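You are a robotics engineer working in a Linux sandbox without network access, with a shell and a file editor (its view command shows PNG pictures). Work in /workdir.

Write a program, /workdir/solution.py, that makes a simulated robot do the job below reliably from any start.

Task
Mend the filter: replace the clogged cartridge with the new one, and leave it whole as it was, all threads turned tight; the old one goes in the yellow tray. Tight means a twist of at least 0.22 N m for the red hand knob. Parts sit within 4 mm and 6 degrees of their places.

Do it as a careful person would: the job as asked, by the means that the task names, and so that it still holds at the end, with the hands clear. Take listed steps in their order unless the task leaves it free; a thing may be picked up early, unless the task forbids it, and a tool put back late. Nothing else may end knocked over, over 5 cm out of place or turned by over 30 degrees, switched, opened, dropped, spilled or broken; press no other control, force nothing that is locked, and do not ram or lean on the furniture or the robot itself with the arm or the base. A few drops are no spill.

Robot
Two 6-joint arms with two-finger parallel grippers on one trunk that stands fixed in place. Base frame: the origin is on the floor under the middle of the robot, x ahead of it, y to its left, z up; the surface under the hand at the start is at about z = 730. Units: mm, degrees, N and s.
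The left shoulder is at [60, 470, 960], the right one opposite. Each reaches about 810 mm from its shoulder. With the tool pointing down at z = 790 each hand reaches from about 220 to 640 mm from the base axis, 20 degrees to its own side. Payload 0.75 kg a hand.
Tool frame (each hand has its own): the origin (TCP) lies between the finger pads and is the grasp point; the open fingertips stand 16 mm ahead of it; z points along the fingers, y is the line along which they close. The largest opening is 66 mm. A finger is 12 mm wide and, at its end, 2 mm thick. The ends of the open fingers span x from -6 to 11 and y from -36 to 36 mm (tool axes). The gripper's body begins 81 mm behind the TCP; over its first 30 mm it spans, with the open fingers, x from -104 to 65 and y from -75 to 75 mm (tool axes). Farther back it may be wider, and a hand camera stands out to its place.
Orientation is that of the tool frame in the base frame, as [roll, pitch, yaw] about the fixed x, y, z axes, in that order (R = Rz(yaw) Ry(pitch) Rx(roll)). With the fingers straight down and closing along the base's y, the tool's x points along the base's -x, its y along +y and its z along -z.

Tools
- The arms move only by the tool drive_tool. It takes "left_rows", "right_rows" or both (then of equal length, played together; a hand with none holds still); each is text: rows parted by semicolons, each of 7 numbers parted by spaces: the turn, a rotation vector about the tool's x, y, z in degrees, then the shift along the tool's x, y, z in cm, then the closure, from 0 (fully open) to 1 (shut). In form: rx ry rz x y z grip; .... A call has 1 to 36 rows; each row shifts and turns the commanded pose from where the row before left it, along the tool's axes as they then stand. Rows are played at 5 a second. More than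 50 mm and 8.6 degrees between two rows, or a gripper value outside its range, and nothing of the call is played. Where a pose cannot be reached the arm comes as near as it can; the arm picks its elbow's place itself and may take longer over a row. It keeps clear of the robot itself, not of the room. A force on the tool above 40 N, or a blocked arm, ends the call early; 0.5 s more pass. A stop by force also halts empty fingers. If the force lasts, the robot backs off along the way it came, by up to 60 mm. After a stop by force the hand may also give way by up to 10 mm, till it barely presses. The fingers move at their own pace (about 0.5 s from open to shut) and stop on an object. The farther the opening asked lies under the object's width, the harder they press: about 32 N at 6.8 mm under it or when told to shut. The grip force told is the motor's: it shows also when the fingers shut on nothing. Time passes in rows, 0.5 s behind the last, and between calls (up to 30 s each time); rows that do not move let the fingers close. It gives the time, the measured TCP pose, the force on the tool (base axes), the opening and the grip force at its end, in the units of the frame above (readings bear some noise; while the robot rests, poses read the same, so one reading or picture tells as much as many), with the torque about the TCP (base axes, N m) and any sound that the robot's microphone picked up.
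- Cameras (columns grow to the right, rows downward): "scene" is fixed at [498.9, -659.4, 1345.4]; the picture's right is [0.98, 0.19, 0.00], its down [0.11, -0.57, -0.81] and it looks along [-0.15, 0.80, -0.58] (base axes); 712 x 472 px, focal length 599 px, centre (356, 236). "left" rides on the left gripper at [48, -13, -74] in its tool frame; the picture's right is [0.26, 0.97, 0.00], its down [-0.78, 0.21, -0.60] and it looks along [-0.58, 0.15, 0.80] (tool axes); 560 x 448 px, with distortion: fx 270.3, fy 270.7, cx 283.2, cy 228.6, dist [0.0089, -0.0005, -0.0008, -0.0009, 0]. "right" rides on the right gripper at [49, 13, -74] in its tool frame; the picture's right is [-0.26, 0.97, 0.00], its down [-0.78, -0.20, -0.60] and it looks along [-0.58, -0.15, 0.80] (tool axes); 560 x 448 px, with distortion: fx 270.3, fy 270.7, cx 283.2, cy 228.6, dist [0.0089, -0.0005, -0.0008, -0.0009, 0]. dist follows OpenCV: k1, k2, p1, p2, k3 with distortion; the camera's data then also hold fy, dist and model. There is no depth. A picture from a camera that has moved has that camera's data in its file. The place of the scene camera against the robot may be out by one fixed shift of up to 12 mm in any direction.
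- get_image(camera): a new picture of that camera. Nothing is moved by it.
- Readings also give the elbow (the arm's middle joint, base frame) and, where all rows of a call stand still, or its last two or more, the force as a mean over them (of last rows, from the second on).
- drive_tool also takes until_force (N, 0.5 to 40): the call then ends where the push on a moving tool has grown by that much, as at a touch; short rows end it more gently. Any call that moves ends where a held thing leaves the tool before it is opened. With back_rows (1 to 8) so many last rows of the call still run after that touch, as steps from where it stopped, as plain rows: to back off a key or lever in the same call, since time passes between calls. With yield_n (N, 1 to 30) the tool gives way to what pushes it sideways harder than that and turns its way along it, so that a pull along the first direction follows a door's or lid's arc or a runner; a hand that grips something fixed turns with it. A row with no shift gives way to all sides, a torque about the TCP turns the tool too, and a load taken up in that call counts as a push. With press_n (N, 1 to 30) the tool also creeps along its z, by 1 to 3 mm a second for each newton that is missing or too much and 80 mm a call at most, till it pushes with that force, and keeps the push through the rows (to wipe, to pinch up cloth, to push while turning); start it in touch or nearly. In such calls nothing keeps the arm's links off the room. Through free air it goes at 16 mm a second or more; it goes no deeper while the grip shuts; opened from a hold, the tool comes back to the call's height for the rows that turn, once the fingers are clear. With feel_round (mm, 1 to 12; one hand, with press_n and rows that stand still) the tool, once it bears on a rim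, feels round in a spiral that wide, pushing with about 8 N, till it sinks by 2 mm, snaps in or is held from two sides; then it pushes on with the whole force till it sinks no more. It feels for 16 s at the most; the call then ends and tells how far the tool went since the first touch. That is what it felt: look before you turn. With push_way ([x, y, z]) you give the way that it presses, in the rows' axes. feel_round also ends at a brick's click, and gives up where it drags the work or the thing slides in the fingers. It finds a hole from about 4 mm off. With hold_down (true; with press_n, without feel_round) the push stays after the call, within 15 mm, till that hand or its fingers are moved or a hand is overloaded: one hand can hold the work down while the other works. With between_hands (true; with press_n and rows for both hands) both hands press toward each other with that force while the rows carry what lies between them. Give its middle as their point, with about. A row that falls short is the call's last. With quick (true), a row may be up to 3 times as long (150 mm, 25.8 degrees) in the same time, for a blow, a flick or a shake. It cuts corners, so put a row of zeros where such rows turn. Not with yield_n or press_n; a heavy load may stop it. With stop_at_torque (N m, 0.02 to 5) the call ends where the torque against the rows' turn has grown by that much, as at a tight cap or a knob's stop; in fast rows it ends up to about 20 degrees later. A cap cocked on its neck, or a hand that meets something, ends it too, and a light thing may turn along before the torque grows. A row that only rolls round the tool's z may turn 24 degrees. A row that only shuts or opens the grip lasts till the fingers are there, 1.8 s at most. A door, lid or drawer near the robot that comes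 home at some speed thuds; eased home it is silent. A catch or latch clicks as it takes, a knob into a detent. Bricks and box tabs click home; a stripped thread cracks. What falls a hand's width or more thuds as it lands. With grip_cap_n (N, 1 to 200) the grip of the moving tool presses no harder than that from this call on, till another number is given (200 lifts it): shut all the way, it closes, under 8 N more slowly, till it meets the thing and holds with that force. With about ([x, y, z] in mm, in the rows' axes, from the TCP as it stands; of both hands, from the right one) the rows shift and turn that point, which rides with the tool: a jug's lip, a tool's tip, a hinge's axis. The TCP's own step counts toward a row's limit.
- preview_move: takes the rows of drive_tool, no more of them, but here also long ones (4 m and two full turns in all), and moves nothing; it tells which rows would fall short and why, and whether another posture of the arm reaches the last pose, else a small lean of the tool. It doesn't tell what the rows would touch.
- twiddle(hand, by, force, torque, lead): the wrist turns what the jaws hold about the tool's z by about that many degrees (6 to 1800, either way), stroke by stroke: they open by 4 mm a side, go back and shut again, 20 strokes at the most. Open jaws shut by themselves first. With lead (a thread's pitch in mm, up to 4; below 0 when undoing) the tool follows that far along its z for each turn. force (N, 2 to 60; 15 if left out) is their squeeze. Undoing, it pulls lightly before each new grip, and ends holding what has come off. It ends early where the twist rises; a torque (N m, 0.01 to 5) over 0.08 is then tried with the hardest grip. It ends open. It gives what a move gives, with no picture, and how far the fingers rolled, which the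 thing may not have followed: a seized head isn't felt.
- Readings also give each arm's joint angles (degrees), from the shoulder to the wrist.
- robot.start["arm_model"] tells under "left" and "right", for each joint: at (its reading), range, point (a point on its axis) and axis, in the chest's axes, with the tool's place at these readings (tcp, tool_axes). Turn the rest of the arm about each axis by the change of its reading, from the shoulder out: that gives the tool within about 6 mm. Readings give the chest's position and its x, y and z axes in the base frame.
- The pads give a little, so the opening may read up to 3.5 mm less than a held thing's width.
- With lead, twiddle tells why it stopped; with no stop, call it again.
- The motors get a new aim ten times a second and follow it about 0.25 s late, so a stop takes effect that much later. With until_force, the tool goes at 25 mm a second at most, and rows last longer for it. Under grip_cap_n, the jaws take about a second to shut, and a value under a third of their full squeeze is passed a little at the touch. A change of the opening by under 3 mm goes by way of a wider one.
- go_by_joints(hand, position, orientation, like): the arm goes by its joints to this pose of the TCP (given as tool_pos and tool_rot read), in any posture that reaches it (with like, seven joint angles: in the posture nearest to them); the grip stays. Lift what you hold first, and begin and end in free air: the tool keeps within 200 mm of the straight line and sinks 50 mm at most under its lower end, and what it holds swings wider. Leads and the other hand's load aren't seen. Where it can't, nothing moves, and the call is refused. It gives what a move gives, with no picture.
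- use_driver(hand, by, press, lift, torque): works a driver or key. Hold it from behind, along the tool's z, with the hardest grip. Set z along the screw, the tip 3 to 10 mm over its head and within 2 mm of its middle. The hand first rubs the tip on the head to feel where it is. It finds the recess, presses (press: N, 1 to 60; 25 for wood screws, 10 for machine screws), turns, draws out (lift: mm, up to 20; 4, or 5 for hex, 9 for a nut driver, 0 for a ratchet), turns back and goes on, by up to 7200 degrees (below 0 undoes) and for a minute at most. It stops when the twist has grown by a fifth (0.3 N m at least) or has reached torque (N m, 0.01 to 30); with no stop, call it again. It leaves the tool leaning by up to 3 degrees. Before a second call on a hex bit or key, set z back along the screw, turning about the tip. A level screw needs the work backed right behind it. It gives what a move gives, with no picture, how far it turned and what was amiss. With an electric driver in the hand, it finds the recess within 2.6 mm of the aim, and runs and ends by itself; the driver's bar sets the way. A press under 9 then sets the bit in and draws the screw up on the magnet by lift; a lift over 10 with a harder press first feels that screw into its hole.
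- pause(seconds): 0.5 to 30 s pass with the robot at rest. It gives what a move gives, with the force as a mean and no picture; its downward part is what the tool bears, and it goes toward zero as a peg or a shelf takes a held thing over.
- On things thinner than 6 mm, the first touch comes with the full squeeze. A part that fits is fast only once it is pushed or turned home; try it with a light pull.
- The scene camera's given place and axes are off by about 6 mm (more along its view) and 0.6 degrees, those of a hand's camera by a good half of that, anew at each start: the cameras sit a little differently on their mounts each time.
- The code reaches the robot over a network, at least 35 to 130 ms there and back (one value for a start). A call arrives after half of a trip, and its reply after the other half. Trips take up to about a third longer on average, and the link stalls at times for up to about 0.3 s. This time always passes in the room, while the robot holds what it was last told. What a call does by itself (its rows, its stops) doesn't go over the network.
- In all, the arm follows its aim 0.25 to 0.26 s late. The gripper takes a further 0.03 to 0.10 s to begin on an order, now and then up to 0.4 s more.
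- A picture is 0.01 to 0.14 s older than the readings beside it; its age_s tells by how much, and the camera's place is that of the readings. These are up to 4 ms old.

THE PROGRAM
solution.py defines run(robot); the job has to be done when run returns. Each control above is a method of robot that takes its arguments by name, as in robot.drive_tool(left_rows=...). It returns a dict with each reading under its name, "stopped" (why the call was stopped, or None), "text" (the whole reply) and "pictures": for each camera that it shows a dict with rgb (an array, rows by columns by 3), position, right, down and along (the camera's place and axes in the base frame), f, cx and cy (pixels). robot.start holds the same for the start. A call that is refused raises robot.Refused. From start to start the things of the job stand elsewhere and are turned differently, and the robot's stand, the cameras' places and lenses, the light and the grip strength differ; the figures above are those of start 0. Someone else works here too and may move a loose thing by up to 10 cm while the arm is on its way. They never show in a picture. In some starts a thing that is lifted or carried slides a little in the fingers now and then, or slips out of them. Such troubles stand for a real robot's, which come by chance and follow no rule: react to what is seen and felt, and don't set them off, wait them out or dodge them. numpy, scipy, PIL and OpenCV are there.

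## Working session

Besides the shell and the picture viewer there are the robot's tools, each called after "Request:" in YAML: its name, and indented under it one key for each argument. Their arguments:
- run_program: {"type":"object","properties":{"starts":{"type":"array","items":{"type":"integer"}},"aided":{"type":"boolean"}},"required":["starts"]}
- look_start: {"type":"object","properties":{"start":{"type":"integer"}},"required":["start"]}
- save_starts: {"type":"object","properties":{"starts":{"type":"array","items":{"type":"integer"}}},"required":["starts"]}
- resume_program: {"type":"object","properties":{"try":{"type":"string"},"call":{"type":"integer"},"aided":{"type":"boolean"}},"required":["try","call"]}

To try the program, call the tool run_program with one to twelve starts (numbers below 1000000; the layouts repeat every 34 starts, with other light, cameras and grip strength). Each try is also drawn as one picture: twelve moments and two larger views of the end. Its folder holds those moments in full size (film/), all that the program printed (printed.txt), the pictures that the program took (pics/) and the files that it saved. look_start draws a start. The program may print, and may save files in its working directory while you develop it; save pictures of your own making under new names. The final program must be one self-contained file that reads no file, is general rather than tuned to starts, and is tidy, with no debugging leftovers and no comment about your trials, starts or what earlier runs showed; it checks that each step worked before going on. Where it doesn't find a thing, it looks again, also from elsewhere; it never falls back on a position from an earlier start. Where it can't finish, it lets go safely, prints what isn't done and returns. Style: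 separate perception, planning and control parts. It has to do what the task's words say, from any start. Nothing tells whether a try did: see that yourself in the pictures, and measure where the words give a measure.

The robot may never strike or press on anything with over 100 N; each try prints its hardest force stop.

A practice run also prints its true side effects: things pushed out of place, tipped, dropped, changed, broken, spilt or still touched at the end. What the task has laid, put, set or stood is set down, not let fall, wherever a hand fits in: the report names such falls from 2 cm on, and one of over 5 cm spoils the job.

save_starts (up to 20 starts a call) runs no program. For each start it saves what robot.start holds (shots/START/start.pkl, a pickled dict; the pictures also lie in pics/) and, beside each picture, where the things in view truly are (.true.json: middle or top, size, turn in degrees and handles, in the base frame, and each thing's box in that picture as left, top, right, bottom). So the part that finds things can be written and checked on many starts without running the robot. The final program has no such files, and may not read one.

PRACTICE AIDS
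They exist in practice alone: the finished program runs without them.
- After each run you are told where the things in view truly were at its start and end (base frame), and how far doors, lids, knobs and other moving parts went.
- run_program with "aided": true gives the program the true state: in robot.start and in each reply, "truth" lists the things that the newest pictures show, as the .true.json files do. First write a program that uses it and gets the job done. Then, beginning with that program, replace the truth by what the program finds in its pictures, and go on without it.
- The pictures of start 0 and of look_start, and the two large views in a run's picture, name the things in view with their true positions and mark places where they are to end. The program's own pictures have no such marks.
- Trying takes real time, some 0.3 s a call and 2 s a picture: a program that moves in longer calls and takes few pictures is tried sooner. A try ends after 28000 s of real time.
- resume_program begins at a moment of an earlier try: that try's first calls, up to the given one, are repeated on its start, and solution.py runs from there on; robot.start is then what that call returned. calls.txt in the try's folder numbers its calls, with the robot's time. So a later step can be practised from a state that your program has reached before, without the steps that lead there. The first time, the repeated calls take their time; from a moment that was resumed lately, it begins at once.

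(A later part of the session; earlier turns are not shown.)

```bash
cd /workdir; cat src/c_models.py src/d_scene.py
```

```text
# ======================================================================================
# Perception: what the things look like
# ======================================================================================

BENCH_Z, BOARD_Z = 730.0, 742.0
BENCH_EDGE_X, BENCH_END, WALL_X = -209.0, 445.0, 225.3
BOARD = (-124.0, 104.0, 314.0)          # the green mat: near x, far x, half length
LABEL = (-121.5, -107.0, 75.0)          # the white label, likewise
PLATE = (55.0, 60.0, 10.0)              # the pot's foot plate: half widths, height
FULL_OPENING = 66.0

# dent: the depth between five lobes. bevel: by how much a smaller top face is narrower and higher.
Drum = namedtuple("Drum", "radius low high colour dent bevel", defaults=(0.0, None))


def drum_rings(drum, count=60):
    """Points round each of a drum's rims, the lowest rim first."""
    angle = np.linspace(0, 2 * np.pi, count, endpoint=False)
    radius = drum.radius - drum.dent * (1 - np.cos(5 * angle)) / 2
    ring = radius[:, None] * np.column_stack([np.cos(angle), np.sin(angle), 0 * angle])
    rings = [ring + drum.low * EZ, ring + drum.high * EZ]
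    if drum.bevel:
        rings.append(ring * (1 - drum.bevel[0] / drum.radius) + (drum.high + drum.bevel[1]) * EZ)
    return rings


def drum_edges(drum, eye):
    """A drum's outline as seen from the eye."""
    rings = drum_rings(drum)
    tangents = unit(np.roll(rings[0], -1, 0) - np.roll(rings[0], 1, 0))
    outward = np.cross(tangents, EZ)
    slopes = [outward, *(unit(upper - lower) for lower, upper in zip(rings, rings[1:])), -outward]
    edges = Edges()
    for ring, below, above in zip(rings, slopes, slopes[1:]):
        below_shows, above_shows = ((np.cross(tangents, slope) * (eye - ring)).sum(1) > 0 for slope in (below, above))
        rim = Edges(ring, tangents, np.where(above_shows[:, None], above, -below), drum.colour, None)
        edges += rim[below_shows != above_shows]
    if drum.colour != "paper" and not drum.dent and drum.high - drum.low > 8 and norm(eye[:2]) > drum.radius:
        for side in (-1, 1):
            out = level(bearing(eye) + side * np.degrees(np.arccos(drum.radius / norm(eye[:2]))))
            foot = drum.radius * out
            edges += line_edge(foot + (drum.low + 1) * EZ, foot + (drum.high - 1) * EZ, -out, drum.colour, None, 6)
    return edges


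def stack_edges(drums, eye):
    """The outlines of a stack of drums, without what the drums hide, or all but hide, of each other."""
    edges = Edges()
    for drum in drums:
        if drum.colour:
            own = drum_edges(drum, eye)
            for other in drums:
                if other is not drum:
                    radius = other.radius + 0.03 * np.maximum(0, abs(own.points[:, 2] - other.low) - 20)
                    own = own[~behind_cylinder(own.points, eye, other.low * EZ, radius, other.high - other.low)]
            edges += own
    return edges


def board_edges(eye):
    """The edges of the fixed things: the mat, its label and the foot of the wall."""
    near, far, end = BOARD
    z = BOARD_Z
    edges = line_edge((far, -end, z), (far, end, z), -EX, "board", "wood", 90)
    edges += line_edge((WALL_X, -450, BENCH_Z), (WALL_X, 450, BENCH_Z), -EX, "wood", "wall", 70)
    edges += line_edge((BENCH_EDGE_X, -400, BENCH_Z), (BENCH_EDGE_X, 400, BENCH_Z), EX, "wood", None, 60)
    for x, inward in zip(LABEL[:2], (EX, -EX)):
        edges += line_edge((x, -LABEL[2], z), (x, LABEL[2], z), inward, "label", "board", 25)
    for side in (-1, 1):
        edges += line_edge((near, side * 85, z), (near, side * end, z), EX, "board", "wood", 35)
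        edges += line_edge((near, side * end, z), (far, side * end, z), -side * EY, "board", "wood", 40)
        y = side * LABEL[2]
        edges += line_edge((LABEL[0] + 2, y, z), (LABEL[1] - 2, y, z), -side * EY, "label", "board", 6)
    return edges[~behind_cylinder(edges.points, eye, vec(0, 0, 750), 51, 108)]


def pot_edges(eye):
    """The edges of the pot's foot plate, in the pot's frame."""
    edges = Edges()
    for side in (-1, 1):
        for out, across, reach, half in ((side * EX, EY, *PLATE[:2]), (side * EY, EX, *PLATE[1::-1])):
            middle = out * reach + EZ * (2 if eye @ out > reach else PLATE[2])
            edges += line_edge(middle - (half - 4) * across, middle + (half - 4) * across, -out, "pot", "board", 26)
    return edges[~behind_cylinder(edges.points, eye, 8 * EZ, 51, 108)]


def finger_corners(side, opening, back):
    """Where a finger's two long outline edges are, this far back from its tip, in the tool frame."""
    y, z = opening / 2, 14.95 - back
    return (vec(-0.74 - 0.350 * back, side * (y - 0.08 + 0.095 * back), z),
            vec(8.83 + 0.211 * back, side * (y + 2.47 + 0.402 * back), z))


def finger_edges(eye):
    """The outline of the open fingers in the hand's camera."""
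    edges = Edges()
    for side in (-1, 1):
        far, near = zip(*(finger_corners(side, FULL_OPENING, back) for back in (3, 30, 50)))
        edges += line_edge((0.3, side * 33, 14.95), (7.8, side * 33, 14.95), -EZ, "black", None, 10)
        edges += line_edge(far[0], far[2], EX, "black", None, 22)
        edges += line_edge(near[0], near[1], -EX, "black", None, 20)
    return edges


# ======================================================================================
# Perception: where the things are
# ======================================================================================

STUD_TOP, NIPPLE_Z = 142.0, 33.0        # above the pot's foot
POT_BODY = (50.0, 63.0)                 # radius, height
NIPPLE_END = 69.0                       # from the pot's axis, along y
TRAY = (85.0, 60.0, 30.0)               # half widths, height
TRAY_Y, TRAY_FLOOR = 245.0, 746.0


class Trouble(Exception):
    """A step did not work."""


class Part:
    """A round part. Its frame has the origin in the middle of its foot and z along its axis.

    bulk: cylinders on its foot that hold it, each as radius and height, the widest first.
    seat: the foot's height above the pot's foot when it is fitted. bore: the height at which
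    it meets the stud's tip. grip: the height of the grasp point. lean: how the fingers lean on
    it. rests: the ways in which it can lie, each as its tilt and the height of its origin.
    """

    def __init__(self, name, drums, bulk, seat=0, bore=0, grip=0, lean=0, rests=(), reversible=False):
        self.name, self.drums, self.rests, self.reversible = name, drums, rests, reversible
        self.seat, self.bore, self.grip, self.lean = seat, bore, grip, lean
        self.bulk, self.radius, self.height = bulk, bulk[0][0], bulk[-1][1]
        self.head = drums[-1]
        self.pose = None
        self.fitted = False

    def edges(self, eye):
        return stack_edges(self.drums, eye)

    def hull(self):
        return np.vstack([ring for drum in self.drums for ring in drum_rings(drum, 20)])

    @property
    def upright(self):
        return angle_between(self.pose.axis, EZ) < 15

    @property
    def middle(self):
        return self.pose(self.height / 2 * EZ)

    @property
    def step(self):
        """The turn from one even grasp on its lobes to the next, or 0 where any grasp will do."""
        return 36 if self.head.dent and self.upright else 0

    def end_for_end(self, pose):
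        return pose @ Pose(self.height * EZ, UPSIDE_DOWN)


def make_cartridge(name):
    drums = [Drum(27, 0, 4.5, "cap"), Drum(23.5, 4.5, 80.5, "paper"), Drum(27, 80.5, 85, "cap")]
    return Part(name, drums, [(27, 85)], seat=20, grip=71, lean=-12, rests=[(0, 0), (90, 26.5)], reversible=True)


def make_hood():
    drums = [Drum(20, 57.7, 77, "neck")]
    return Part("hood", drums, [(49, 40), (40, 52), (30, 57), (20, 77)], seat=54, bore=57, grip=76, lean=-12, rests=[(0, 0), (90, 48)])


def make_knob():
    drums = [Drum(8, 0.3, 9, "brass"), Drum(20.1, 10, 21, "knob", 3.25, (3, 3))]
    return Part("knob", drums, [(20, 24)], seat=131, grip=20, rests=[(0, 0), (45, 5.7), (90, 16.5), (180, 24)])


def stud_edges(eye):
    """The outline of the stud's tip against the hood's neck, in the hood's frame."""
    edges = drum_edges(Drum(4, 78, 87, "steel", 0, (1, 1)), eye)
    return Edges(edges.points, edges.tangents, edges.inward, "steel", "neck")[edges.points[:, 2] > 78.5]


def likeness(tones, colour, tolerance=0.2):
    return np.exp(-0.5 * (norm(tones - TONES[colour]) / tolerance) ** 2)


def on_board(points, margin=0.0):
    x, y = points[..., 0], points[..., 1]
    return (x > BOARD[0] + margin) & (x < BOARD[1] - margin) & (abs(y) < BOARD[2] - margin)


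def in_tray(points, tray, margin=0.0):
    return (abs(tray.inverse()(points)[..., :2]) < np.array(TRAY[:2]) - margin).all(-1)


def locate_kit(pictures):
    """The kit's origin in the base frame, roughly: where the colours of mat, bench and tray fit best."""
    names = ("board", "wood", "tray", "wall")
    points = np.column_stack([grid((200, 25), (400, 25)), np.full(17 * 33, BOARD_Z)])
    points = points[(norm(points[:, :2]) > 100) & (points[:, 0] > -180)]
    expected = np.where(in_tray(points, Pose(TRAY_Y * EY)), 2, np.where(on_board(points), 0, 1))
    points = np.vstack([points, [(WALL_X, y, BENCH_Z + 40) for y in range(-400, 401, 25)]])
    expected = np.r_[expected, np.full(33, 3)]
    origins = np.column_stack([grid((200, 10), (350, 10)) + (450, 0), np.zeros(41 * 71)])
    total = np.zeros(len(origins))
    for picture in pictures:
        alike = np.array([likeness(picture.tones, name) for name in names])
        kinds = np.where(alike.max(0) > 0.3, alike.argmax(0), -1)
        at = picture.project(origins[:, None] + points)
        shown = picture.shows(at)
        index = np.where(shown[..., None], at, 0).astype(int)
        kind = kinds[index[..., 1], index[..., 0]]
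        total += (np.where(kind == expected, np.where(expected == 1, 0.5, 1), -1) * (kind >= 0) * shown).sum(1)
    return origins[total.argmax()]


class Scene:
    """What is known of the things on the bench, in the kit frame."""

    def __init__(self):
        self.pot = Pose(BOARD_Z * EZ)
        self.tray = Pose(vec(0, TRAY_Y, BOARD_Z))
        self.stud_play = np.zeros(3)        # from the fitted hood's axis to the stud's
        self.stand = None                   # the upper front edge of the robot's own base plate
        self.old, self.new = make_cartridge("old cartridge"), make_cartridge("new cartridge")
        self.hood, self.knob = make_hood(), make_knob()
        self.parts = [self.old, self.new, self.hood, self.knob]
        for part in (self.old, self.hood, self.knob):
            part.pose, part.fitted = self.on_stud(part.seat), True

    def on_stud(self, height):
        return Pose(self.pot.p + height * EZ)

    def over_stud(self, pose):
        return norm((pose.p - self.pot.p)[:2]) < 20

    def rise(self, part, pose=None):
        """How far a part on the stud is above its seat."""
        return (pose or part.pose).p[2] - self.pot.p[2] - part.seat

    def move_pot(self, pose):
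        for part in self.parts:
            if part.fitted:
                part.pose = part.pose.shifted(pose.p - self.pot.p)
        self.pot = pose

    def floor(self, points):
        """The height of what a thing stands on there."""
        return np.where(in_tray(points, self.tray), TRAY_FLOOR, np.where(on_board(points), BOARD_Z, BENCH_Z))

    def track(self, picture, part, pose):
        """Looks for a resting part close to this pose; gives its pose and the Match."""
        upright = angle_between(pose.axis, EZ) < 15
        spins = range(-36, 36, 12) if part.head.dent else [0]
        if upright:
            pose = Pose(pose.p, turn_onto(pose.axis, EZ) @ pose.R)

        def model(eye):
            edges = part.edges(eye)
            return edges[~behind_cylinder(pose(edges.points), picture.camera.p, self.pot.p, *POT_BODY)]

        covariances = [spread(0.2, 0.2, 10, 6, 6, 3 if part.fitted else 1)] * upright + [spread(6, 6, 10, 6, 6, 4)]
        guesses = [pose.spun(spin).shifted((*step, 0)) for spin in spins for step in grid((6, 2), (6, 2))]
        best = None
        for covariance in covariances:
            estimate, match = fit_pose(picture, model, picture.camera.inverse().__matmul__, covariance, guesses, 8, 3)
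            if best is None or match.share > best[1].share + 0.15:
                best = estimate.pose, match
            if match.share > 0.72:
                break
        return best

    def blob_poses(self, picture, part):
        """Poses in which the part could rest so that its head shows as one of the picture's coloured patches."""
        mask = ((likeness(picture.tones, part.head.colour, 0.24) > 0.5) & (picture.covered == 0)).astype(np.uint8)
        for other in self.parts:
            if other is not part and other.pose is not None and other.head.colour == part.head.colour:
                cv2.fillConvexPoly(mask, picture.hull((picture.camera.inverse() @ other.pose)(other.hull())), 0)
        mask = cv2.morphologyEx(mask, cv2.MORPH_OPEN, np.ones((3, 3), np.uint8))
        _, _, stats, centres = cv2.connectedComponentsWithStats(mask)
        largest = [k for k in np.argsort(-stats[:, 4])[:7] if k and stats[k, 4] > 50]
        head = (part.head.low + part.head.high) / 2 * EZ
        to_camera = picture.camera.inverse()
        for centre, (tilt, height) in ((centres[k], rest) for k in largest for rest in part.rests):
            groups = []
            for heading in range(0, 360, 15) if tilt % 180 else [0]:
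                R = turn(heading * EZ) @ turn(tilt * EY)
                rise = height + (R @ head)[2]
                floor = self.floor(picture.on_level([centre], BOARD_Z + rise)[0])
                spot = picture.on_level([centre], floor + rise)[0]
                if BENCH_EDGE_X < spot[0] < WALL_X and abs(spot[1]) < 480 and norm(spot[:2] - self.pot.p[:2]) > 50:
                    groups.append([Pose(spot - R @ head + (*step, 0), R) for step in grid((12, 4), (12, 4))])
            rates = [rate_guesses(picture, part.edges, [to_camera @ pose for pose in group], 3) for group in groups]
            for k in np.argsort([-rate.max() for rate in rates])[:2]:
                yield groups[k][rates[k].argmax()]

    def follow(self, picture, part, guesses=()):
        """Looks for a part at the guesses and where it was; notes its pose and tells whether it was found."""
        for guess in filter(None, [*guesses, part.pose]):
            pose, match = self.track(picture, part, guess)
            if match.count >= 22 and match.share > 0.6:
                part.pose, part.fitted = pose, self.over_stud(pose)
                return True
        return False

    def find(self, picture, part):
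        """Like follow, but also looks on the stud and then anywhere in the picture.

        Of a toppled part with two like ends, the foot is taken to be the end nearer to where it fell from.
        """
        if self.follow(picture, part):
            return True
        if part.pose and self.over_stud(part.pose):
            self.find_pot(picture)
            if self.follow(picture, part, [self.on_stud(part.seat), self.on_stud(part.seat + 7)]):
                return True
        others = [other.middle for other in self.parts if other is not part and other.pose]
        found = [self.track(picture, part, guess) for guess in self.blob_poses(picture, part)]
        found = [(match.count * match.share, pose) for pose, match in found if match.count >= 30 and match.share > 0.6
                 and all(norm(pose(part.height / 2 * EZ) - other) > 35 for other in others)]
        if not found:
            return False
        before = part.pose
        part.pose, part.fitted = max(found, key=lambda entry: entry[0])[1], False
        if part.reversible and not part.upright:
            top = before.axis if before and abs(before.axis[2]) < 0.5 else part.middle - (before or self.pot).p
            if top[:2] @ part.pose.axis[:2] < 0:
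                part.pose = part.end_for_end(part.pose)
        return True

    def find_stud(self, picture):
        """Where the stud's foot seems to be from this camera: by the fitted hood if it shows, else by the pot."""
        if self.hood.fitted:
            neck, match = self.track(picture, self.hood, self.hood.pose)
            if match.count >= 22 and match.share > 0.7:
                place = picture.camera.inverse().__matmul__
                stud, match = fit_pose(picture, stud_edges, place, spread(.01, .01, .01, 1, 1, .1), [neck], 3)
                if match.count >= 25 and norm(stud.pose.p - neck.p) < 1.5:
                    self.stud_play = stud.pose.p - neck.p
                return Pose((*(neck.p + self.stud_play)[:2], BOARD_Z))
        return self.on_stud(0)

    def find_pot(self, picture):
        """Looks for the pot's plate near its last place, then farther off; tells whether it was found."""
        place = picture.camera.inverse().__matmul__
        for reach, step, yaws in ((12, 2, (6, 3)), (108, 6, (30, 6))):
            guesses = [self.pot.spun(yaw).shifted((x, y, 0)) for x, y, yaw in grid((reach, step), (reach, step), yaws)]
            pot, match = fit_pose(picture, pot_edges, place, spread(.01, .01, 5, 6, 6, .01), guesses, 8)
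            if match.count >= 25 and match.share > 0.6:
                self.move_pot(pot.pose)
                return True
        return False

    def find_tray(self, picture):
        """Lays the tray's outline over the yellow in the picture; tells whether enough of it shows."""
        cell = 6
        spots = np.column_stack([grid((240, cell), (300, cell)) + (0, 200), np.full(81 * 101, BOARD_Z + TRAY[2] / 2)])
        seen = picture.camera.inverse()(spots).reshape(81, 101, 3)
        at = picture.pixels(seen)
        yellow = likeness(sample(picture.tones, at), "tray", 0.3) > 0.4
        votes = (np.where(yellow, 1, -1) * picture.shows(at) * (seen[..., 2] > 15)).astype(np.float32).ravel()
        present = votes[in_tray(spots, self.tray)].sum()
        best = present + 0.15 * abs(present), self.tray
        window = np.column_stack([grid((108, cell), (108, cell)), np.zeros(37 * 37)])
        for yaw in range(-90, 90, 6):
            outline = in_tray(window, Pose().spun(yaw)).reshape(37, 37).astype(np.float32)
            score = cv2.filter2D(votes.reshape(81, 101), -1, outline, borderType=cv2.BORDER_CONSTANT).ravel()
            if score.max() > best[0]:
                best = score.max(), Pose((*spots[score.argmax(), :2], BOARD_Z)).spun(yaw)
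        shows = best[0] * cell ** 2 > 0.4 * 4 * TRAY[0] * TRAY[1]
        if shows:
            self.tray = best[1]
        return shows


class HandCamera:
    """A hand's camera: measures how it sits on the hand, where the hand is and how a part sits in the fingers."""

    def __init__(self, mount):
        self.told_mount = self.mount = mount
        self.finger_count = 0
        self.gain = np.ones(3)

    def prepare(self, data, opening):
        """The picture with its colours evened out and the fingers left out."""
        picture = Picture(data, self.gain)
        if opening > FULL_OPENING - 0.5 and self.finger_count < 100:
            guesses = [self.told_mount.shifted(step) for step in grid((8, 2), (6, 2), (8, 2))]
            estimate, match = fit_pose(picture, finger_edges, Pose.inverse, spread(.25, .25, .25, 5, 5, 5), guesses, 18, 5)
            if match.count > max(self.finger_count, 60):
                self.mount, self.finger_count = estimate.pose, match.count
        for side in (-1, 1):
            corners = [*finger_corners(side, opening, 0), *finger_corners(side, opening, 62), finger_corners(side, opening, 78)[0]]
            picture.cover(self.mount.inverse()(corners))
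        return picture

    def measure_hold(self, picture, part, hold):
        """The held part's pose in the tool frame, or None; leaves the part out of the picture."""
        pivot = Pose(hold.inverse().p * EZ)
        to_camera, grasp = self.mount.inverse(), hold @ pivot
        covariance = spread(1, 3, 10, 3, 1.5, 3)

        def place(pose):
            return to_camera @ pose @ pivot.inverse()

        spins = range(-36, 36, 12) if part.head.dent else [0]
        for guesses in ([grasp], [grasp.spun(spin).nudged(vec(0, tilt, 0, x, 0, z))
                                  for spin in spins for tilt, x, z in grid((20, 5), (8, 2), (12, 3))]):
            estimate, match = fit_pose(picture, part.edges, place, covariance, guesses, 12, 5)
            if match.count >= 20 and match.share > 0.6:
                picture.cover(place(estimate.pose)(part.hull()))
                return estimate.pose @ pivot.inverse()
        picture.cover(place(grasp)(part.hull()))
        return None

    def locate(self, picture, tool, pot):
        """Refines the estimates of the tool and the pot; gives them and the Matches of board and pot."""
        def to_camera(pose, *_):
            return (pose @ self.mount).inverse()

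        def all_edges(eye):
            return board_edges(eye) + pot_edges(pot.pose.inverse()(eye)).placed(pot.pose)

        doubt = np.sqrt(np.diag(tool.covariance)[:3].max() + np.diag(tool.covariance)[3:].max() / 25)
        if doubt > 0.8:
            axes, span = (tool.pose @ self.mount).R, min(3 * doubt, 12)
            guesses = [tool.pose.nudged(np.r_[axes @ step, 0, 0, 0]) for step in grid((span, 1), (span, 1), (min(span, 6), 2))]
            tool = Estimate(guesses[rate_guesses(picture, all_edges, [to_camera(g) for g in guesses]).argmax()], tool.covariance)
        views = [(board_edges, to_camera), (pot_edges, lambda hand, pose: to_camera(hand) @ pose)]
        return fit_poses(picture, [tool, pot], views, 18 if doubt > 3 else 12 if doubt > 0.8 else 8)

    def balance(self, picture):
        """Sets the colour gain by the green mat."""
        at = picture.project(np.column_stack([grid((90, 15), (300, 20)), np.full(13 * 31, BOARD_Z)]))
        at = at[picture.shows(at)][None]
        if at.size:
            colours = sample(picture.rgb, at)[0][likeness(sample(picture.tones, at)[0], "board") > 0.4]
            if len(colours) > 40:
                self.gain = self.gain * (np.array(COLOURS["board"]) / np.median(colours, axis=0)) ** 0.7
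```

```bash
cd /workdir; cat src/e_plan.py; cat dev/rec.py dev/e4.py dev/mk.sh
```

```text
# ======================================================================================
# Planning: grasps, free places and routes
# ======================================================================================

WRIST_LENGTH = 200.0                    # from the wrist's centre to the grasp point
EASY_REACH, FULL_REACH = 555.0, 602.0   # from the shoulder to the wrist's centre
EASY_ROLL, FULL_ROLL = 158.0, 171.0     # of the last joint, either way
OVER_STUD = STUD_TOP + 14               # a part's foot at this height is clear of the stud

Plan = namedtuple("Plan", "cost pose hold")     # a tool pose, and the part's pose in the tool frame


def hand_points(opening):
    """Points on the outside of the hand, in the tool frame."""
    points = []
    for side in (-1, 1):
        for back in range(0, 91, 15):
            far, near = finger_corners(side, opening, back)
            points += [far, near, (far[0], near[1], far[2]), (near[0], far[1], far[2])]
    points += [(x, y, z) for x in (-27, 2, 32) for y in np.linspace(-75, 75, 7) for z in (-81, -105)]
    points += [(x, y, z) for x in np.linspace(-104, 65, 8) for y in (-28, 0, 28) for z in (-75, -130)]
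    points += [(x, y, -62) for x in (35, 65) for y in (-30, 0, 30)]
    points += [50 * level(angle) - back * EZ for angle in range(0, 360, 45) for back in (150, 200, 245)]
    return np.array(points, float)


OPEN_HAND = hand_points(FULL_OPENING)


def outline_points(part):
    ring = np.array([level(angle) for angle in range(0, 360, 30)] + [np.zeros(3)])
    return np.vstack([radius * ring + z * EZ for radius, height in part.bulk for z in (0, height / 2, height)])


def clearance(scene, points, without=None):
    """The least distance from the points to the wall, the bench and the things on it."""
    nipples = scene.pot @ Pose((0, NIPPLE_END, NIPPLE_Z), turn(90 * EX))
    drums = [(scene.pot, 82, PLATE[2]), (scene.pot, *POT_BODY), (scene.pot, 5, STUD_TOP), (nipples, 9, 2 * NIPPLE_END)]
    drums += [(part.pose, *size) for part in scene.parts if part is not without and part.pose is not None for size in part.bulk]
    gaps = [WALL_X - points[..., 0], points[..., 2] - scene.floor(points) + 3, (points - scene.stand)[..., ::2].max(-1)]
    for pose, radius, height in drums:
        local = pose.inverse()(points)
        gaps.append(np.maximum(norm(local[..., :2]) - radius, abs(local[..., 2] - height / 2) - height / 2))
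    local = scene.tray.inverse()(points)
    gaps.append(np.maximum(abs((abs(local[..., :2]) - TRAY[:2]).max(-1) + 2) - 2, local[..., 2] - TRAY[2]))
    return float(np.min(gaps))


def hold_for(part, lean):
    """How an upright part sits in a tool that leans by this much toward where its camera faces."""
    return Pose(part.grip * EZ, turn(-lean * EY) @ UPSIDE_DOWN).inverse()


def hover_height(part, upright=True):
    """How far above its grasp the fingertips are well over a part."""
    return 30 + (part.height - part.grip if upright else part.radius)


def raised(pose, height):
    """The tool pose moved up in the plane between its fingers."""
    closing = pose.R[:, 1]
    return pose.shifted(height * unit(EZ - closing[2] * closing))


def aligned(pose, hold, place, step=0):
    """The tool pose, turned least from this one, at which a part with this hold is at the place.

    The part's spin about its axis is free, or free by multiples of `step`.
    """
    R = turn_onto(pose.R @ hold.axis, place.axis) @ pose.R
    if step:
        R = turn(place.axis * wrapped(rotvec(place.R @ (R @ hold.R).T) @ place.axis, step)) @ R
    return Pose(place.p - R @ hold.p, R)


def wrist_distance(arm, pose):
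    """How far the wrist's centre is from the shoulder."""
    return norm(arm.in_base(pose)(-WRIST_LENGTH * EZ) - arm.kinematics.shoulder)


def to_shoulder(arm, point):
    """The level way from a point to the arm's shoulder."""
    return (arm.kinematics.shoulder - arm.kit(point)) * (1, 1, 0)


def slanted(scene, arm, part, place, pivot):
    """The place as the hand has to treat it.

    The knob is turned with the hand upright. On the stud that can be just out of reach, and the
    hand leans outward by a few degrees, about the point at height `pivot` on the knob's axis.
    """
    if part is not scene.knob or not scene.over_stud(place):
        return place
    highest = Pose(scene.on_stud(part.seat + part.grip + hover_height(part)).p, UPSIDE_DOWN)
    lean = np.clip(np.degrees((wrist_distance(arm, highest) - FULL_REACH + 1.5) / WRIST_LENGTH), 0, 8)
    tip = turn(lean * np.cross(EZ, unit(to_shoulder(arm, place.p))))
    return Pose(place(pivot * EZ), tip @ place.R) @ Pose(-pivot * EZ)


def grasp_place(scene, arm, part):
    return slanted(scene, arm, part, part.pose, part.grip)


def cheapest(plans):
    return min(filter(None, plans), key=lambda plan: plan.cost, default=None)


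def plan_reach(scene, arm, part, place, hold, rise, step=10):
    """The easiest tool pose with a part, held like this, at the place and `rise` above it; or None.

    The part may be spun about its axis by multiples of `step`.
    """
    rated = []
    for spin in range(0, 360, step):
        pose = place.spun(spin) @ hold.inverse()
        reach = max(wrist_distance(arm, pose), wrist_distance(arm, raised(pose, rise)))
        if reach < FULL_REACH and pose.axis[2] < -0.2:
            room = clearance(scene, pose(OPEN_HAND), part)
            if room > 6:
                flat_view, askew = max(0, 0.6 + pose.R[2] @ arm.camera.mount.axis), abs(pose.R[2, 1])
                cost = 0.02 * reach + max(0, reach - EASY_REACH) + 3 * max(0, 25 - room) + 40 * flat_view + 100 * askew
                rated.append(Plan(cost, pose, hold))
    best = None
    for plan in sorted(rated, key=lambda entry: entry.cost):
        if best and plan.cost > best.cost:
            break
        q, miss = arm.solve(plan.pose)
        inside = (abs(q - arm.kinematics.limits.T) > 7).all() and abs(q[ROLL]) < EASY_ROLL
        if miss < 1 and inside and q[WRIST] > 15 and abs(q[FOREARM]) < 100:
            extra = 0.015 * abs(q[ROLL] - arm.joints[ROLL]) + max(0, 35 - q[WRIST])
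            best = cheapest([best, plan._replace(cost=plan.cost + extra)])
    return best


def plan_grasp(scene, arm, part):
    """The grasp on an upright part with which it can be fitted, or None."""
    if not part.upright:
        return None
    rise = max(hover_height(part), (OVER_STUD - part.seat) * part.fitted)
    return plan_reach(scene, arm, part, grasp_place(scene, arm, part), hold_for(part, part.lean), rise, part.step or 10)


def plan_view(scene, arm, target):
    """A tool pose from which the camera sees a point and its surroundings clear of the fingers, or None."""
    sight = arm.camera.mount(vec(0, -70, 310))
    return cheapest(plan_reach(scene, arm, None, Pose(target), Pose(sight, UPSIDE_DOWN @ turn(lean * EY)), 0, 30)
                    for lean in (-20, 0, 20))


def can_stand(hold):
    """Whether a part that is held like this can be stood on its foot."""
    return hold.axis[2] < -0.3


def plan_any_grasp(scene, arm, part):
    """A grasp with which a loose part can be stood upright elsewhere, or at least laid better; or None."""
    place = part.pose
    if part.upright:
        holds = [(hold_for(part, lean), part.lean - lean) for lean in (part.lean, -25, -40)]
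    else:
        across = unit(np.cross(EZ, place.axis) + 1e-3 * EY)
        place = Pose(place.p, np.column_stack([np.cross(across, place.axis), across, place.axis]))
        leans = [sign * lean for sign in (-1, 1) for lean in (30, 40, 50, 55, 60, 70)]
        holds = [(hold_for(part, lean), abs(abs(lean) - 45)) for lean in leans]
        if part.reversible:
            holds += [(part.end_for_end(hold), extra + 100) for hold, extra in holds]
        else:
            holds += [(hold_for(part, lean), 100) for lean in (-140, -130, 130, 140)]
            holds += [(hold.shifted(back * EZ), extra + back) for hold, extra in holds for back in (6, 12)]
    plans = [(plan_reach(scene, arm, part, place, hold, hover_height(part, part.upright), part.step or 10), extra)
             for hold, extra in holds]
    return cheapest(plan._replace(cost=plan.cost + extra) for plan, extra in plans if plan)


def resting_poses(part, spot, tilt):
    """The ways in which a part can rest with this tilt and its middle over a spot."""
    for heading in range(0, 360, 30) if tilt else [0]:
        R = turn(heading * EZ) @ turn(tilt * EY)
        yield Pose(spot + dict(part.rests)[tilt] * EZ - R[:, 2] * (1, 1, 0) * part.height / 2, R)


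def free_spot(scene, part, users, spared=(), tilt=0):
    """The best free place for a part.

    users: the arms that have to reach it, each with its hold. spared: other parts, each with a place kept for it.
    """
    radius = np.hypot(part.radius, part.height / 2) + 20 if tilt else part.radius
    spots = np.column_stack([grid((140, 10), (400, 10)) - (40, 0), np.zeros(29 * 81)])
    on_bench = (spots[:, 0] > BENCH_EDGE_X + radius + 10) & (abs(spots[:, 1]) < BENCH_END - radius)
    spots = spots[on_board(spots, radius if tilt else min(radius, 30) + 4) | (~on_board(spots, -radius - 8) & on_bench)]
    spots[:, 2] = np.where(on_board(spots), BOARD_Z, BENCH_Z)
    room = [norm(np.maximum(abs(pose.inverse()(spots)[:, :2]) - half, 0))
            for pose, half in ((scene.pot, (PLATE[0], NIPPLE_END)), (scene.tray, TRAY[:2]))]
    for other in scene.parts:
        if other is not part and other.pose is not None and not other.fitted:
            room.append(norm(spots[:, :2] - other.middle[:2]) - (other.radius if other.upright else other.height / 1.7) - 10)
    room += [norm(spots - place.p) - other.radius - 10 for other, place in spared]
    room = np.min(room, axis=0) - radius
    distance = np.array([norm(to_shoulder(arm, spots)) for arm, _ in users])
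    cost = 2 * np.maximum(0, 30 - room) + 0.05 * norm(spots - scene.pot.p) + 60 * ~on_board(spots)
    cost += 0.5 * np.maximum(0, distance.max(0) - 540) + np.maximum(0, 330 - distance.min(0))
    best = None
    for k in [k for k in np.argsort(cost) if room[k] > 6 and distance[:, k].max() < 640][:40 if tilt else 150]:
        if best and cost[k] > best.cost - 11:
            break
        for place in resting_poses(part, spots[k], tilt):
            plans = [plan_reach(scene, arm, part, place, hold, hover_height(part, not tilt), 90 if tilt else 20)
                     for arm, hold in users]
            if all(plans):
                best = cheapest([best, Plan(cost[k] + max(plan.cost for plan in plans), place, None)])
    if best is None:
        raise Trouble(f"there is no free place for the {part.name}")
    return best.pose


def within_reach(arm, pose):
    """The pose, drawn in toward the shoulder as far as needed."""
    inward = unit(to_shoulder(arm, pose.p))
    for _ in range(3):
        pose = pose.shifted(inward * max(0, wrist_distance(arm, pose) - FULL_REACH + 1))
    return pose


def route(scene, arm, goal):
    """Joint angles that lead to the goal, over everything in the way and no higher than needed."""
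    points = hand_points(arm.width)
    if arm.part:
        points = np.vstack([points, arm.hold(outline_points(arm.part))])
    start, end = arm.pose, arm.solve(goal)[0]
    needed = min(20, *(clearance(scene, pose(points), arm.part) - 3 for pose in (start, goal)))
    best = None
    for height in [0, *np.arange(max(start.p[2], goal.p[2]), 1130, 20)]:
        corners = [arm.joints]
        for pose, seed in ((start, arm.joints), (goal, end)):
            if height > pose.p[2]:
                corners.append(arm.solve(within_reach(arm, pose.shifted((height - pose.p[2]) * EZ)), seed)[0])
        path = joint_path(arm, corners + [end])
        room = clearance(scene, np.array([arm.pose_at(q)(points) for q in path]), arm.part)
        if room >= needed:
            return path
        if best is None or room > best[0]:
            best = room, path
    if best[0] < min(needed, 5) - 3:
        raise Trouble("there is no free way for the arm")
    return best[1]


def eased(count):
    """The shares of a way that is gone in about `count` rows, slowly at both ends."""
    pace = np.ones(count) if count < 2 else np.r_[0.4, np.ones(count - 1), 0.45, 0.2]
    return np.cumsum(pace) / pace.sum()


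def joint_path(arm, corners, speed=36):
    path = []
    for a, b in zip(corners, corners[1:]):
        J = arm.kinematics.velocities((a + b) / 2)[1]
        count = int(max(norm(J[3:] @ (b - a)) / speed, norm(J[:3] @ (b - a)) / 7.5)) + 1
        path += [a + share * (b - a) for share in eased(count)]
    return path


def straight_path(arm, goal, speed):
    """Joint angles along the straight line to a pose, `speed` mm a row."""
    start, path, q = arm.pose, [], arm.joints
    twist = start.twist_to(goal)
    for share in eased(int(max(norm(twist[3:]) / speed, norm(twist[:3]) / 6)) + 1):
        q = arm.solve(start.nudged(twist * share), q)[0]
        path.append(q)
    return path


def with_roll(arm, pose, roll):
    """The tool pose spun so that the last joint stands at this angle."""
    return pose.spun(arm.solve(pose)[0][ROLL] - roll)



# ---------------- development wrapper ----------------
import pickle, time, traceback, io
np.set_printoptions(precision=1, suppress=True, linewidth=220)
TRUE = {"old cartridge": "clogged cartridge", "new cartridge": "new cartridge", "hood": "filter hood", "knob": "red hand knob", "pot": "dust filter pot", "tray": "yellow tray"}
class Rec:
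    def __init__(s, robot, first=0):
        s._r=robot; s.start=robot.start; s.Refused=robot.Refused; s.log=[('start',{},robot.start)]; s.truth={}; s.first=first; s.out=open('trace.txt','w'); s.looks=[]; s.P=None; s.last=robot.start
        s._t(robot.start)
    def _t(s,o):
        for t in o.get('truth',[]) or []:
            if 'centre' in t: s.truth[t['name']]=t
        if 'filter kit board' in s.truth: s.P=vec(*s.truth['filter kit board']['centre'][:2],0)+(10,0,0)
    def __getattr__(s,n):
        if n.startswith('__'): raise AttributeError(n)
        f=getattr(s._r,n)
        def g(**k):
            o=f(**k); s.log.append((n,k,o)); s._t(o)
            if n!='get_image': s.last=o
            return o
        return g
    @property
    def n(s): return s.first+len(s.log)-1
    def say(s,*a): print(s.n,*a,file=s.out,flush=True)
    def tr(s,name):
        t=s.truth.get(TRUE.get(name))
        return f"T({' '.join('%d'%round(v) for v in vec(*t['centre'])-s.P)} y{t['yaw']:.0f} t{t['tilt']})" if t and s.P is not None else ''
    def save(s):
        slim=[(n,k,{a:({c:{x:y for x,y in d.items() if x!='rgb'} for c,d in b.items()} if a=='pictures' and b and n!='start' else b) for a,b in o.items()}) for n,k,o in s.log]
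        pickle.dump((slim,s.looks),open('log.pkl','wb'))
REC=None
def plain(x):
    return {'p':x.p,'R':x.R} if isinstance(x,Pose) else x
def extra(o):
    return ' | '.join(l for l in o['text'].split('\n') if not l.startswith(('t:','left_','right_','chest','left joints allow','right joints allow')))
def wrap(cls,name,before=None,after=None):
    f=getattr(cls,name)
    def g(self,*a,**k):
        if before: before(self,*a,**k)
        try: r=f(self,*a,**k)
        except Trouble as e:
            if cls is Arm and name=='_play': after(self,None,*a,**k)
            raise
        if after: after(self,r,*a,**k)
        return r
    setattr(cls,name,g)
def _after_play(a,r,steps,**k):
    p=a.pose; o=REC.last
    REC.say(f"{a.side[0]} t{o['t']:.1f} r{len(steps)} p{p.p} q{a.joints} F{a.force} Tz{a.torque@p.axis:.2f} w{a.width}", (f"held{a.held_pose.p}{np.degrees(a.held_pose.axis[:2])}" if a.part else f"tilt{np.degrees(p.axis[:2])}"), {x:y for x,y in k.items() if x!='grip_cap_n'} or '', extra(o))
wrap(Arm,'_play',after=_after_play)
def _after_look(a,pic,data=None):
    REC.looks.append(dict(n=REC.n,side=a.side,data=data or REC.log[-1][2]['pictures'][a.side],tool=plain(a.pose),read=plain(a.read),mount=plain(a.camera.mount),gain=a.camera.gain,width=a.width,part=a.part and a.part.name,hold=plain(a.hold),pot=plain(a.scene.pot),parts={p.name:plain(p.pose) for p in a.scene.parts},truth=dict(REC.truth),P=REC.P,located=pic.located))
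    REC.say(f"  look {a.side[0]} {int(pic.located)} b{pic.board.count}/{pic.board.tried} pl{pic.plate.count}/{pic.plate.tried} dq{a.offsets} err{a.error} pot{a.scene.pot.p[:2]} y{bearing(a.scene.pot.R[:,0]):.1f} {REC.tr('pot')}",
            f"hold{a.hold(a.hold.inverse().p*EZ)} lean{np.degrees(np.arctan2(a.hold.axis[0],-a.hold.axis[2])):.1f},{np.degrees(a.hold.axis[1]):.1f} mid{a.held_pose(a.part.height/2*EZ)} {REC.tr(a.part.name)}" if a.part else '')
wrap(Arm,'look',after=_after_look)
wrap(HandCamera,'measure_hold',after=lambda s,r,*a: r is None and REC.say('  hold not seen'))
wrap(Scene,'follow',after=lambda s,r,pic,part,*a,**k: REC.say(f"  follow {part.name} {r}", r and f"{part.middle} tilt{angle_between(part.pose.axis,EZ):.0f}", REC.tr(part.name)))
wrap(Scene,'find',after=lambda s,r,pic,part,*a,**k: None if REC.quiet else REC.say(f"  find {part.name} {r}", part.pose is not None and f"{part.middle} tilt{angle_between(part.pose.axis,EZ):.0f} y{bearing(part.pose.R[:,0]):.0f}", REC.tr(part.name)))
wrap(Scene,'follow',after=lambda s,r,*a,**k: setattr(REC,'quiet',r))
0 and wrap(Scene,'find',after=lambda s,r,pic,part,*a,**k: REC.say(f"  find {part.name} {r}", part.pose is not None and f"{part.middle} tilt{angle_between(part.pose.axis,EZ):.0f} y{bearing(part.pose.R[:,0]):.0f}", REC.tr(part.name)))
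wrap(Scene,'find_stud',after=lambda s,r,pic: s.hood.fitted and REC.say(f'  stud {r.p} play {s.stud_play}'))
wrap(Scene,'find_pot',after=lambda s,r,pic: REC.say(f'  find_pot {r} {s.pot.p} y{bearing(s.pot.R[:,0]):.1f}',REC.tr('pot')))
wrap(Scene,'find_tray',after=lambda s,r,pic: REC.say(f"  tray {r} {s.tray.p} y{bearing(s.tray.R[:,0]):.0f}", REC.tr('tray')))
for _n in [n for n,f in vars(Job).items() if callable(f) and not n.startswith('_') and n not in ('survey','steps','use','to_shoulder','close_on','locate_hands','spare_places','release')]:
    wrap(Job,_n,before=lambda s,*a,_n=_n,**k: REC.say('==',_n,*[getattr(x,'name',getattr(x,'side',x.p if isinstance(x,Pose) else x if isinstance(x,(int,float)) else '')) for x in a]))
class _P(pickle.Pickler):
    def persistent_id(s,o):
        if o is REC: return 'robot'
        if isinstance(o,type) and globals().get(o.__name__) is o and o.__module__!='scipy.spatial.transform._rotation': return 'cls:'+o.__name__
class _U(pickle.Unpickler):
    def persistent_load(s,i): return REC if i=='robot' else globals()[i[4:]]
def checkpoint(job,tag):
    _P(open(f'ck_{REC.n}.pkl','wb')).dump(job); print('checkpoint',tag,'call',REC.n,'t',REC.last.get('t'))
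def restore(robot,path):
    global REC
    REC=Rec(robot,int(path.rsplit('_',1)[1][:-4])); job=_U(open(path,'rb')).load()
    fresh=Job(robot) if 0 else Scene()
    for a,b in zip(job.scene.parts,fresh.parts): a.drums,a.head=b.drums,b.head
    for k,v in vars(fresh).items(): vars(job.scene).setdefault(k,v)
    if REC.P is None: REC.P=job.arms[0].kit.p.round(-1)
    return job
def begin(robot):
    global REC
    REC=Rec(robot); return Job(REC)
def do_steps(job,first=0,last=99):
    for name,step in job.steps()[first:last]:
        step(); checkpoint(job,name)
_attempt=attempt
def attempt(robot,name,*actions):
    try:
        for action in actions: action()
    except (Trouble,robot.Refused) as e:
        REC.say(f'!!! {name}: {e}'); print(REC.n,f'{name}: {e}'); checkpoint(JOB,'trouble'); return False
    checkpoint(JOB,name); return True
def go(job,first=0,last=99):
    global JOB
    JOB=job; robot=REC; steps=job.steps()
    try:
        for index,(name,step) in list(enumerate(steps))[first:last]:
            if not (attempt(robot,name,step) or any(attempt(robot,name,job.recover,step) for _ in range(RETRIES))):
                job.give_up(); print("Not done:", name); return
        print('DONE')
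    except Exception: REC.say(traceback.format_exc()); print(traceback.format_exc()[-600:])
    finally: REC.save()
def run(robot):
    go(begin(robot))
#!/bin/bash
cd /workdir; cat src/*.py dev/rec.py dev/$1 > solution.py; python3 -m py_compile solution.py
```

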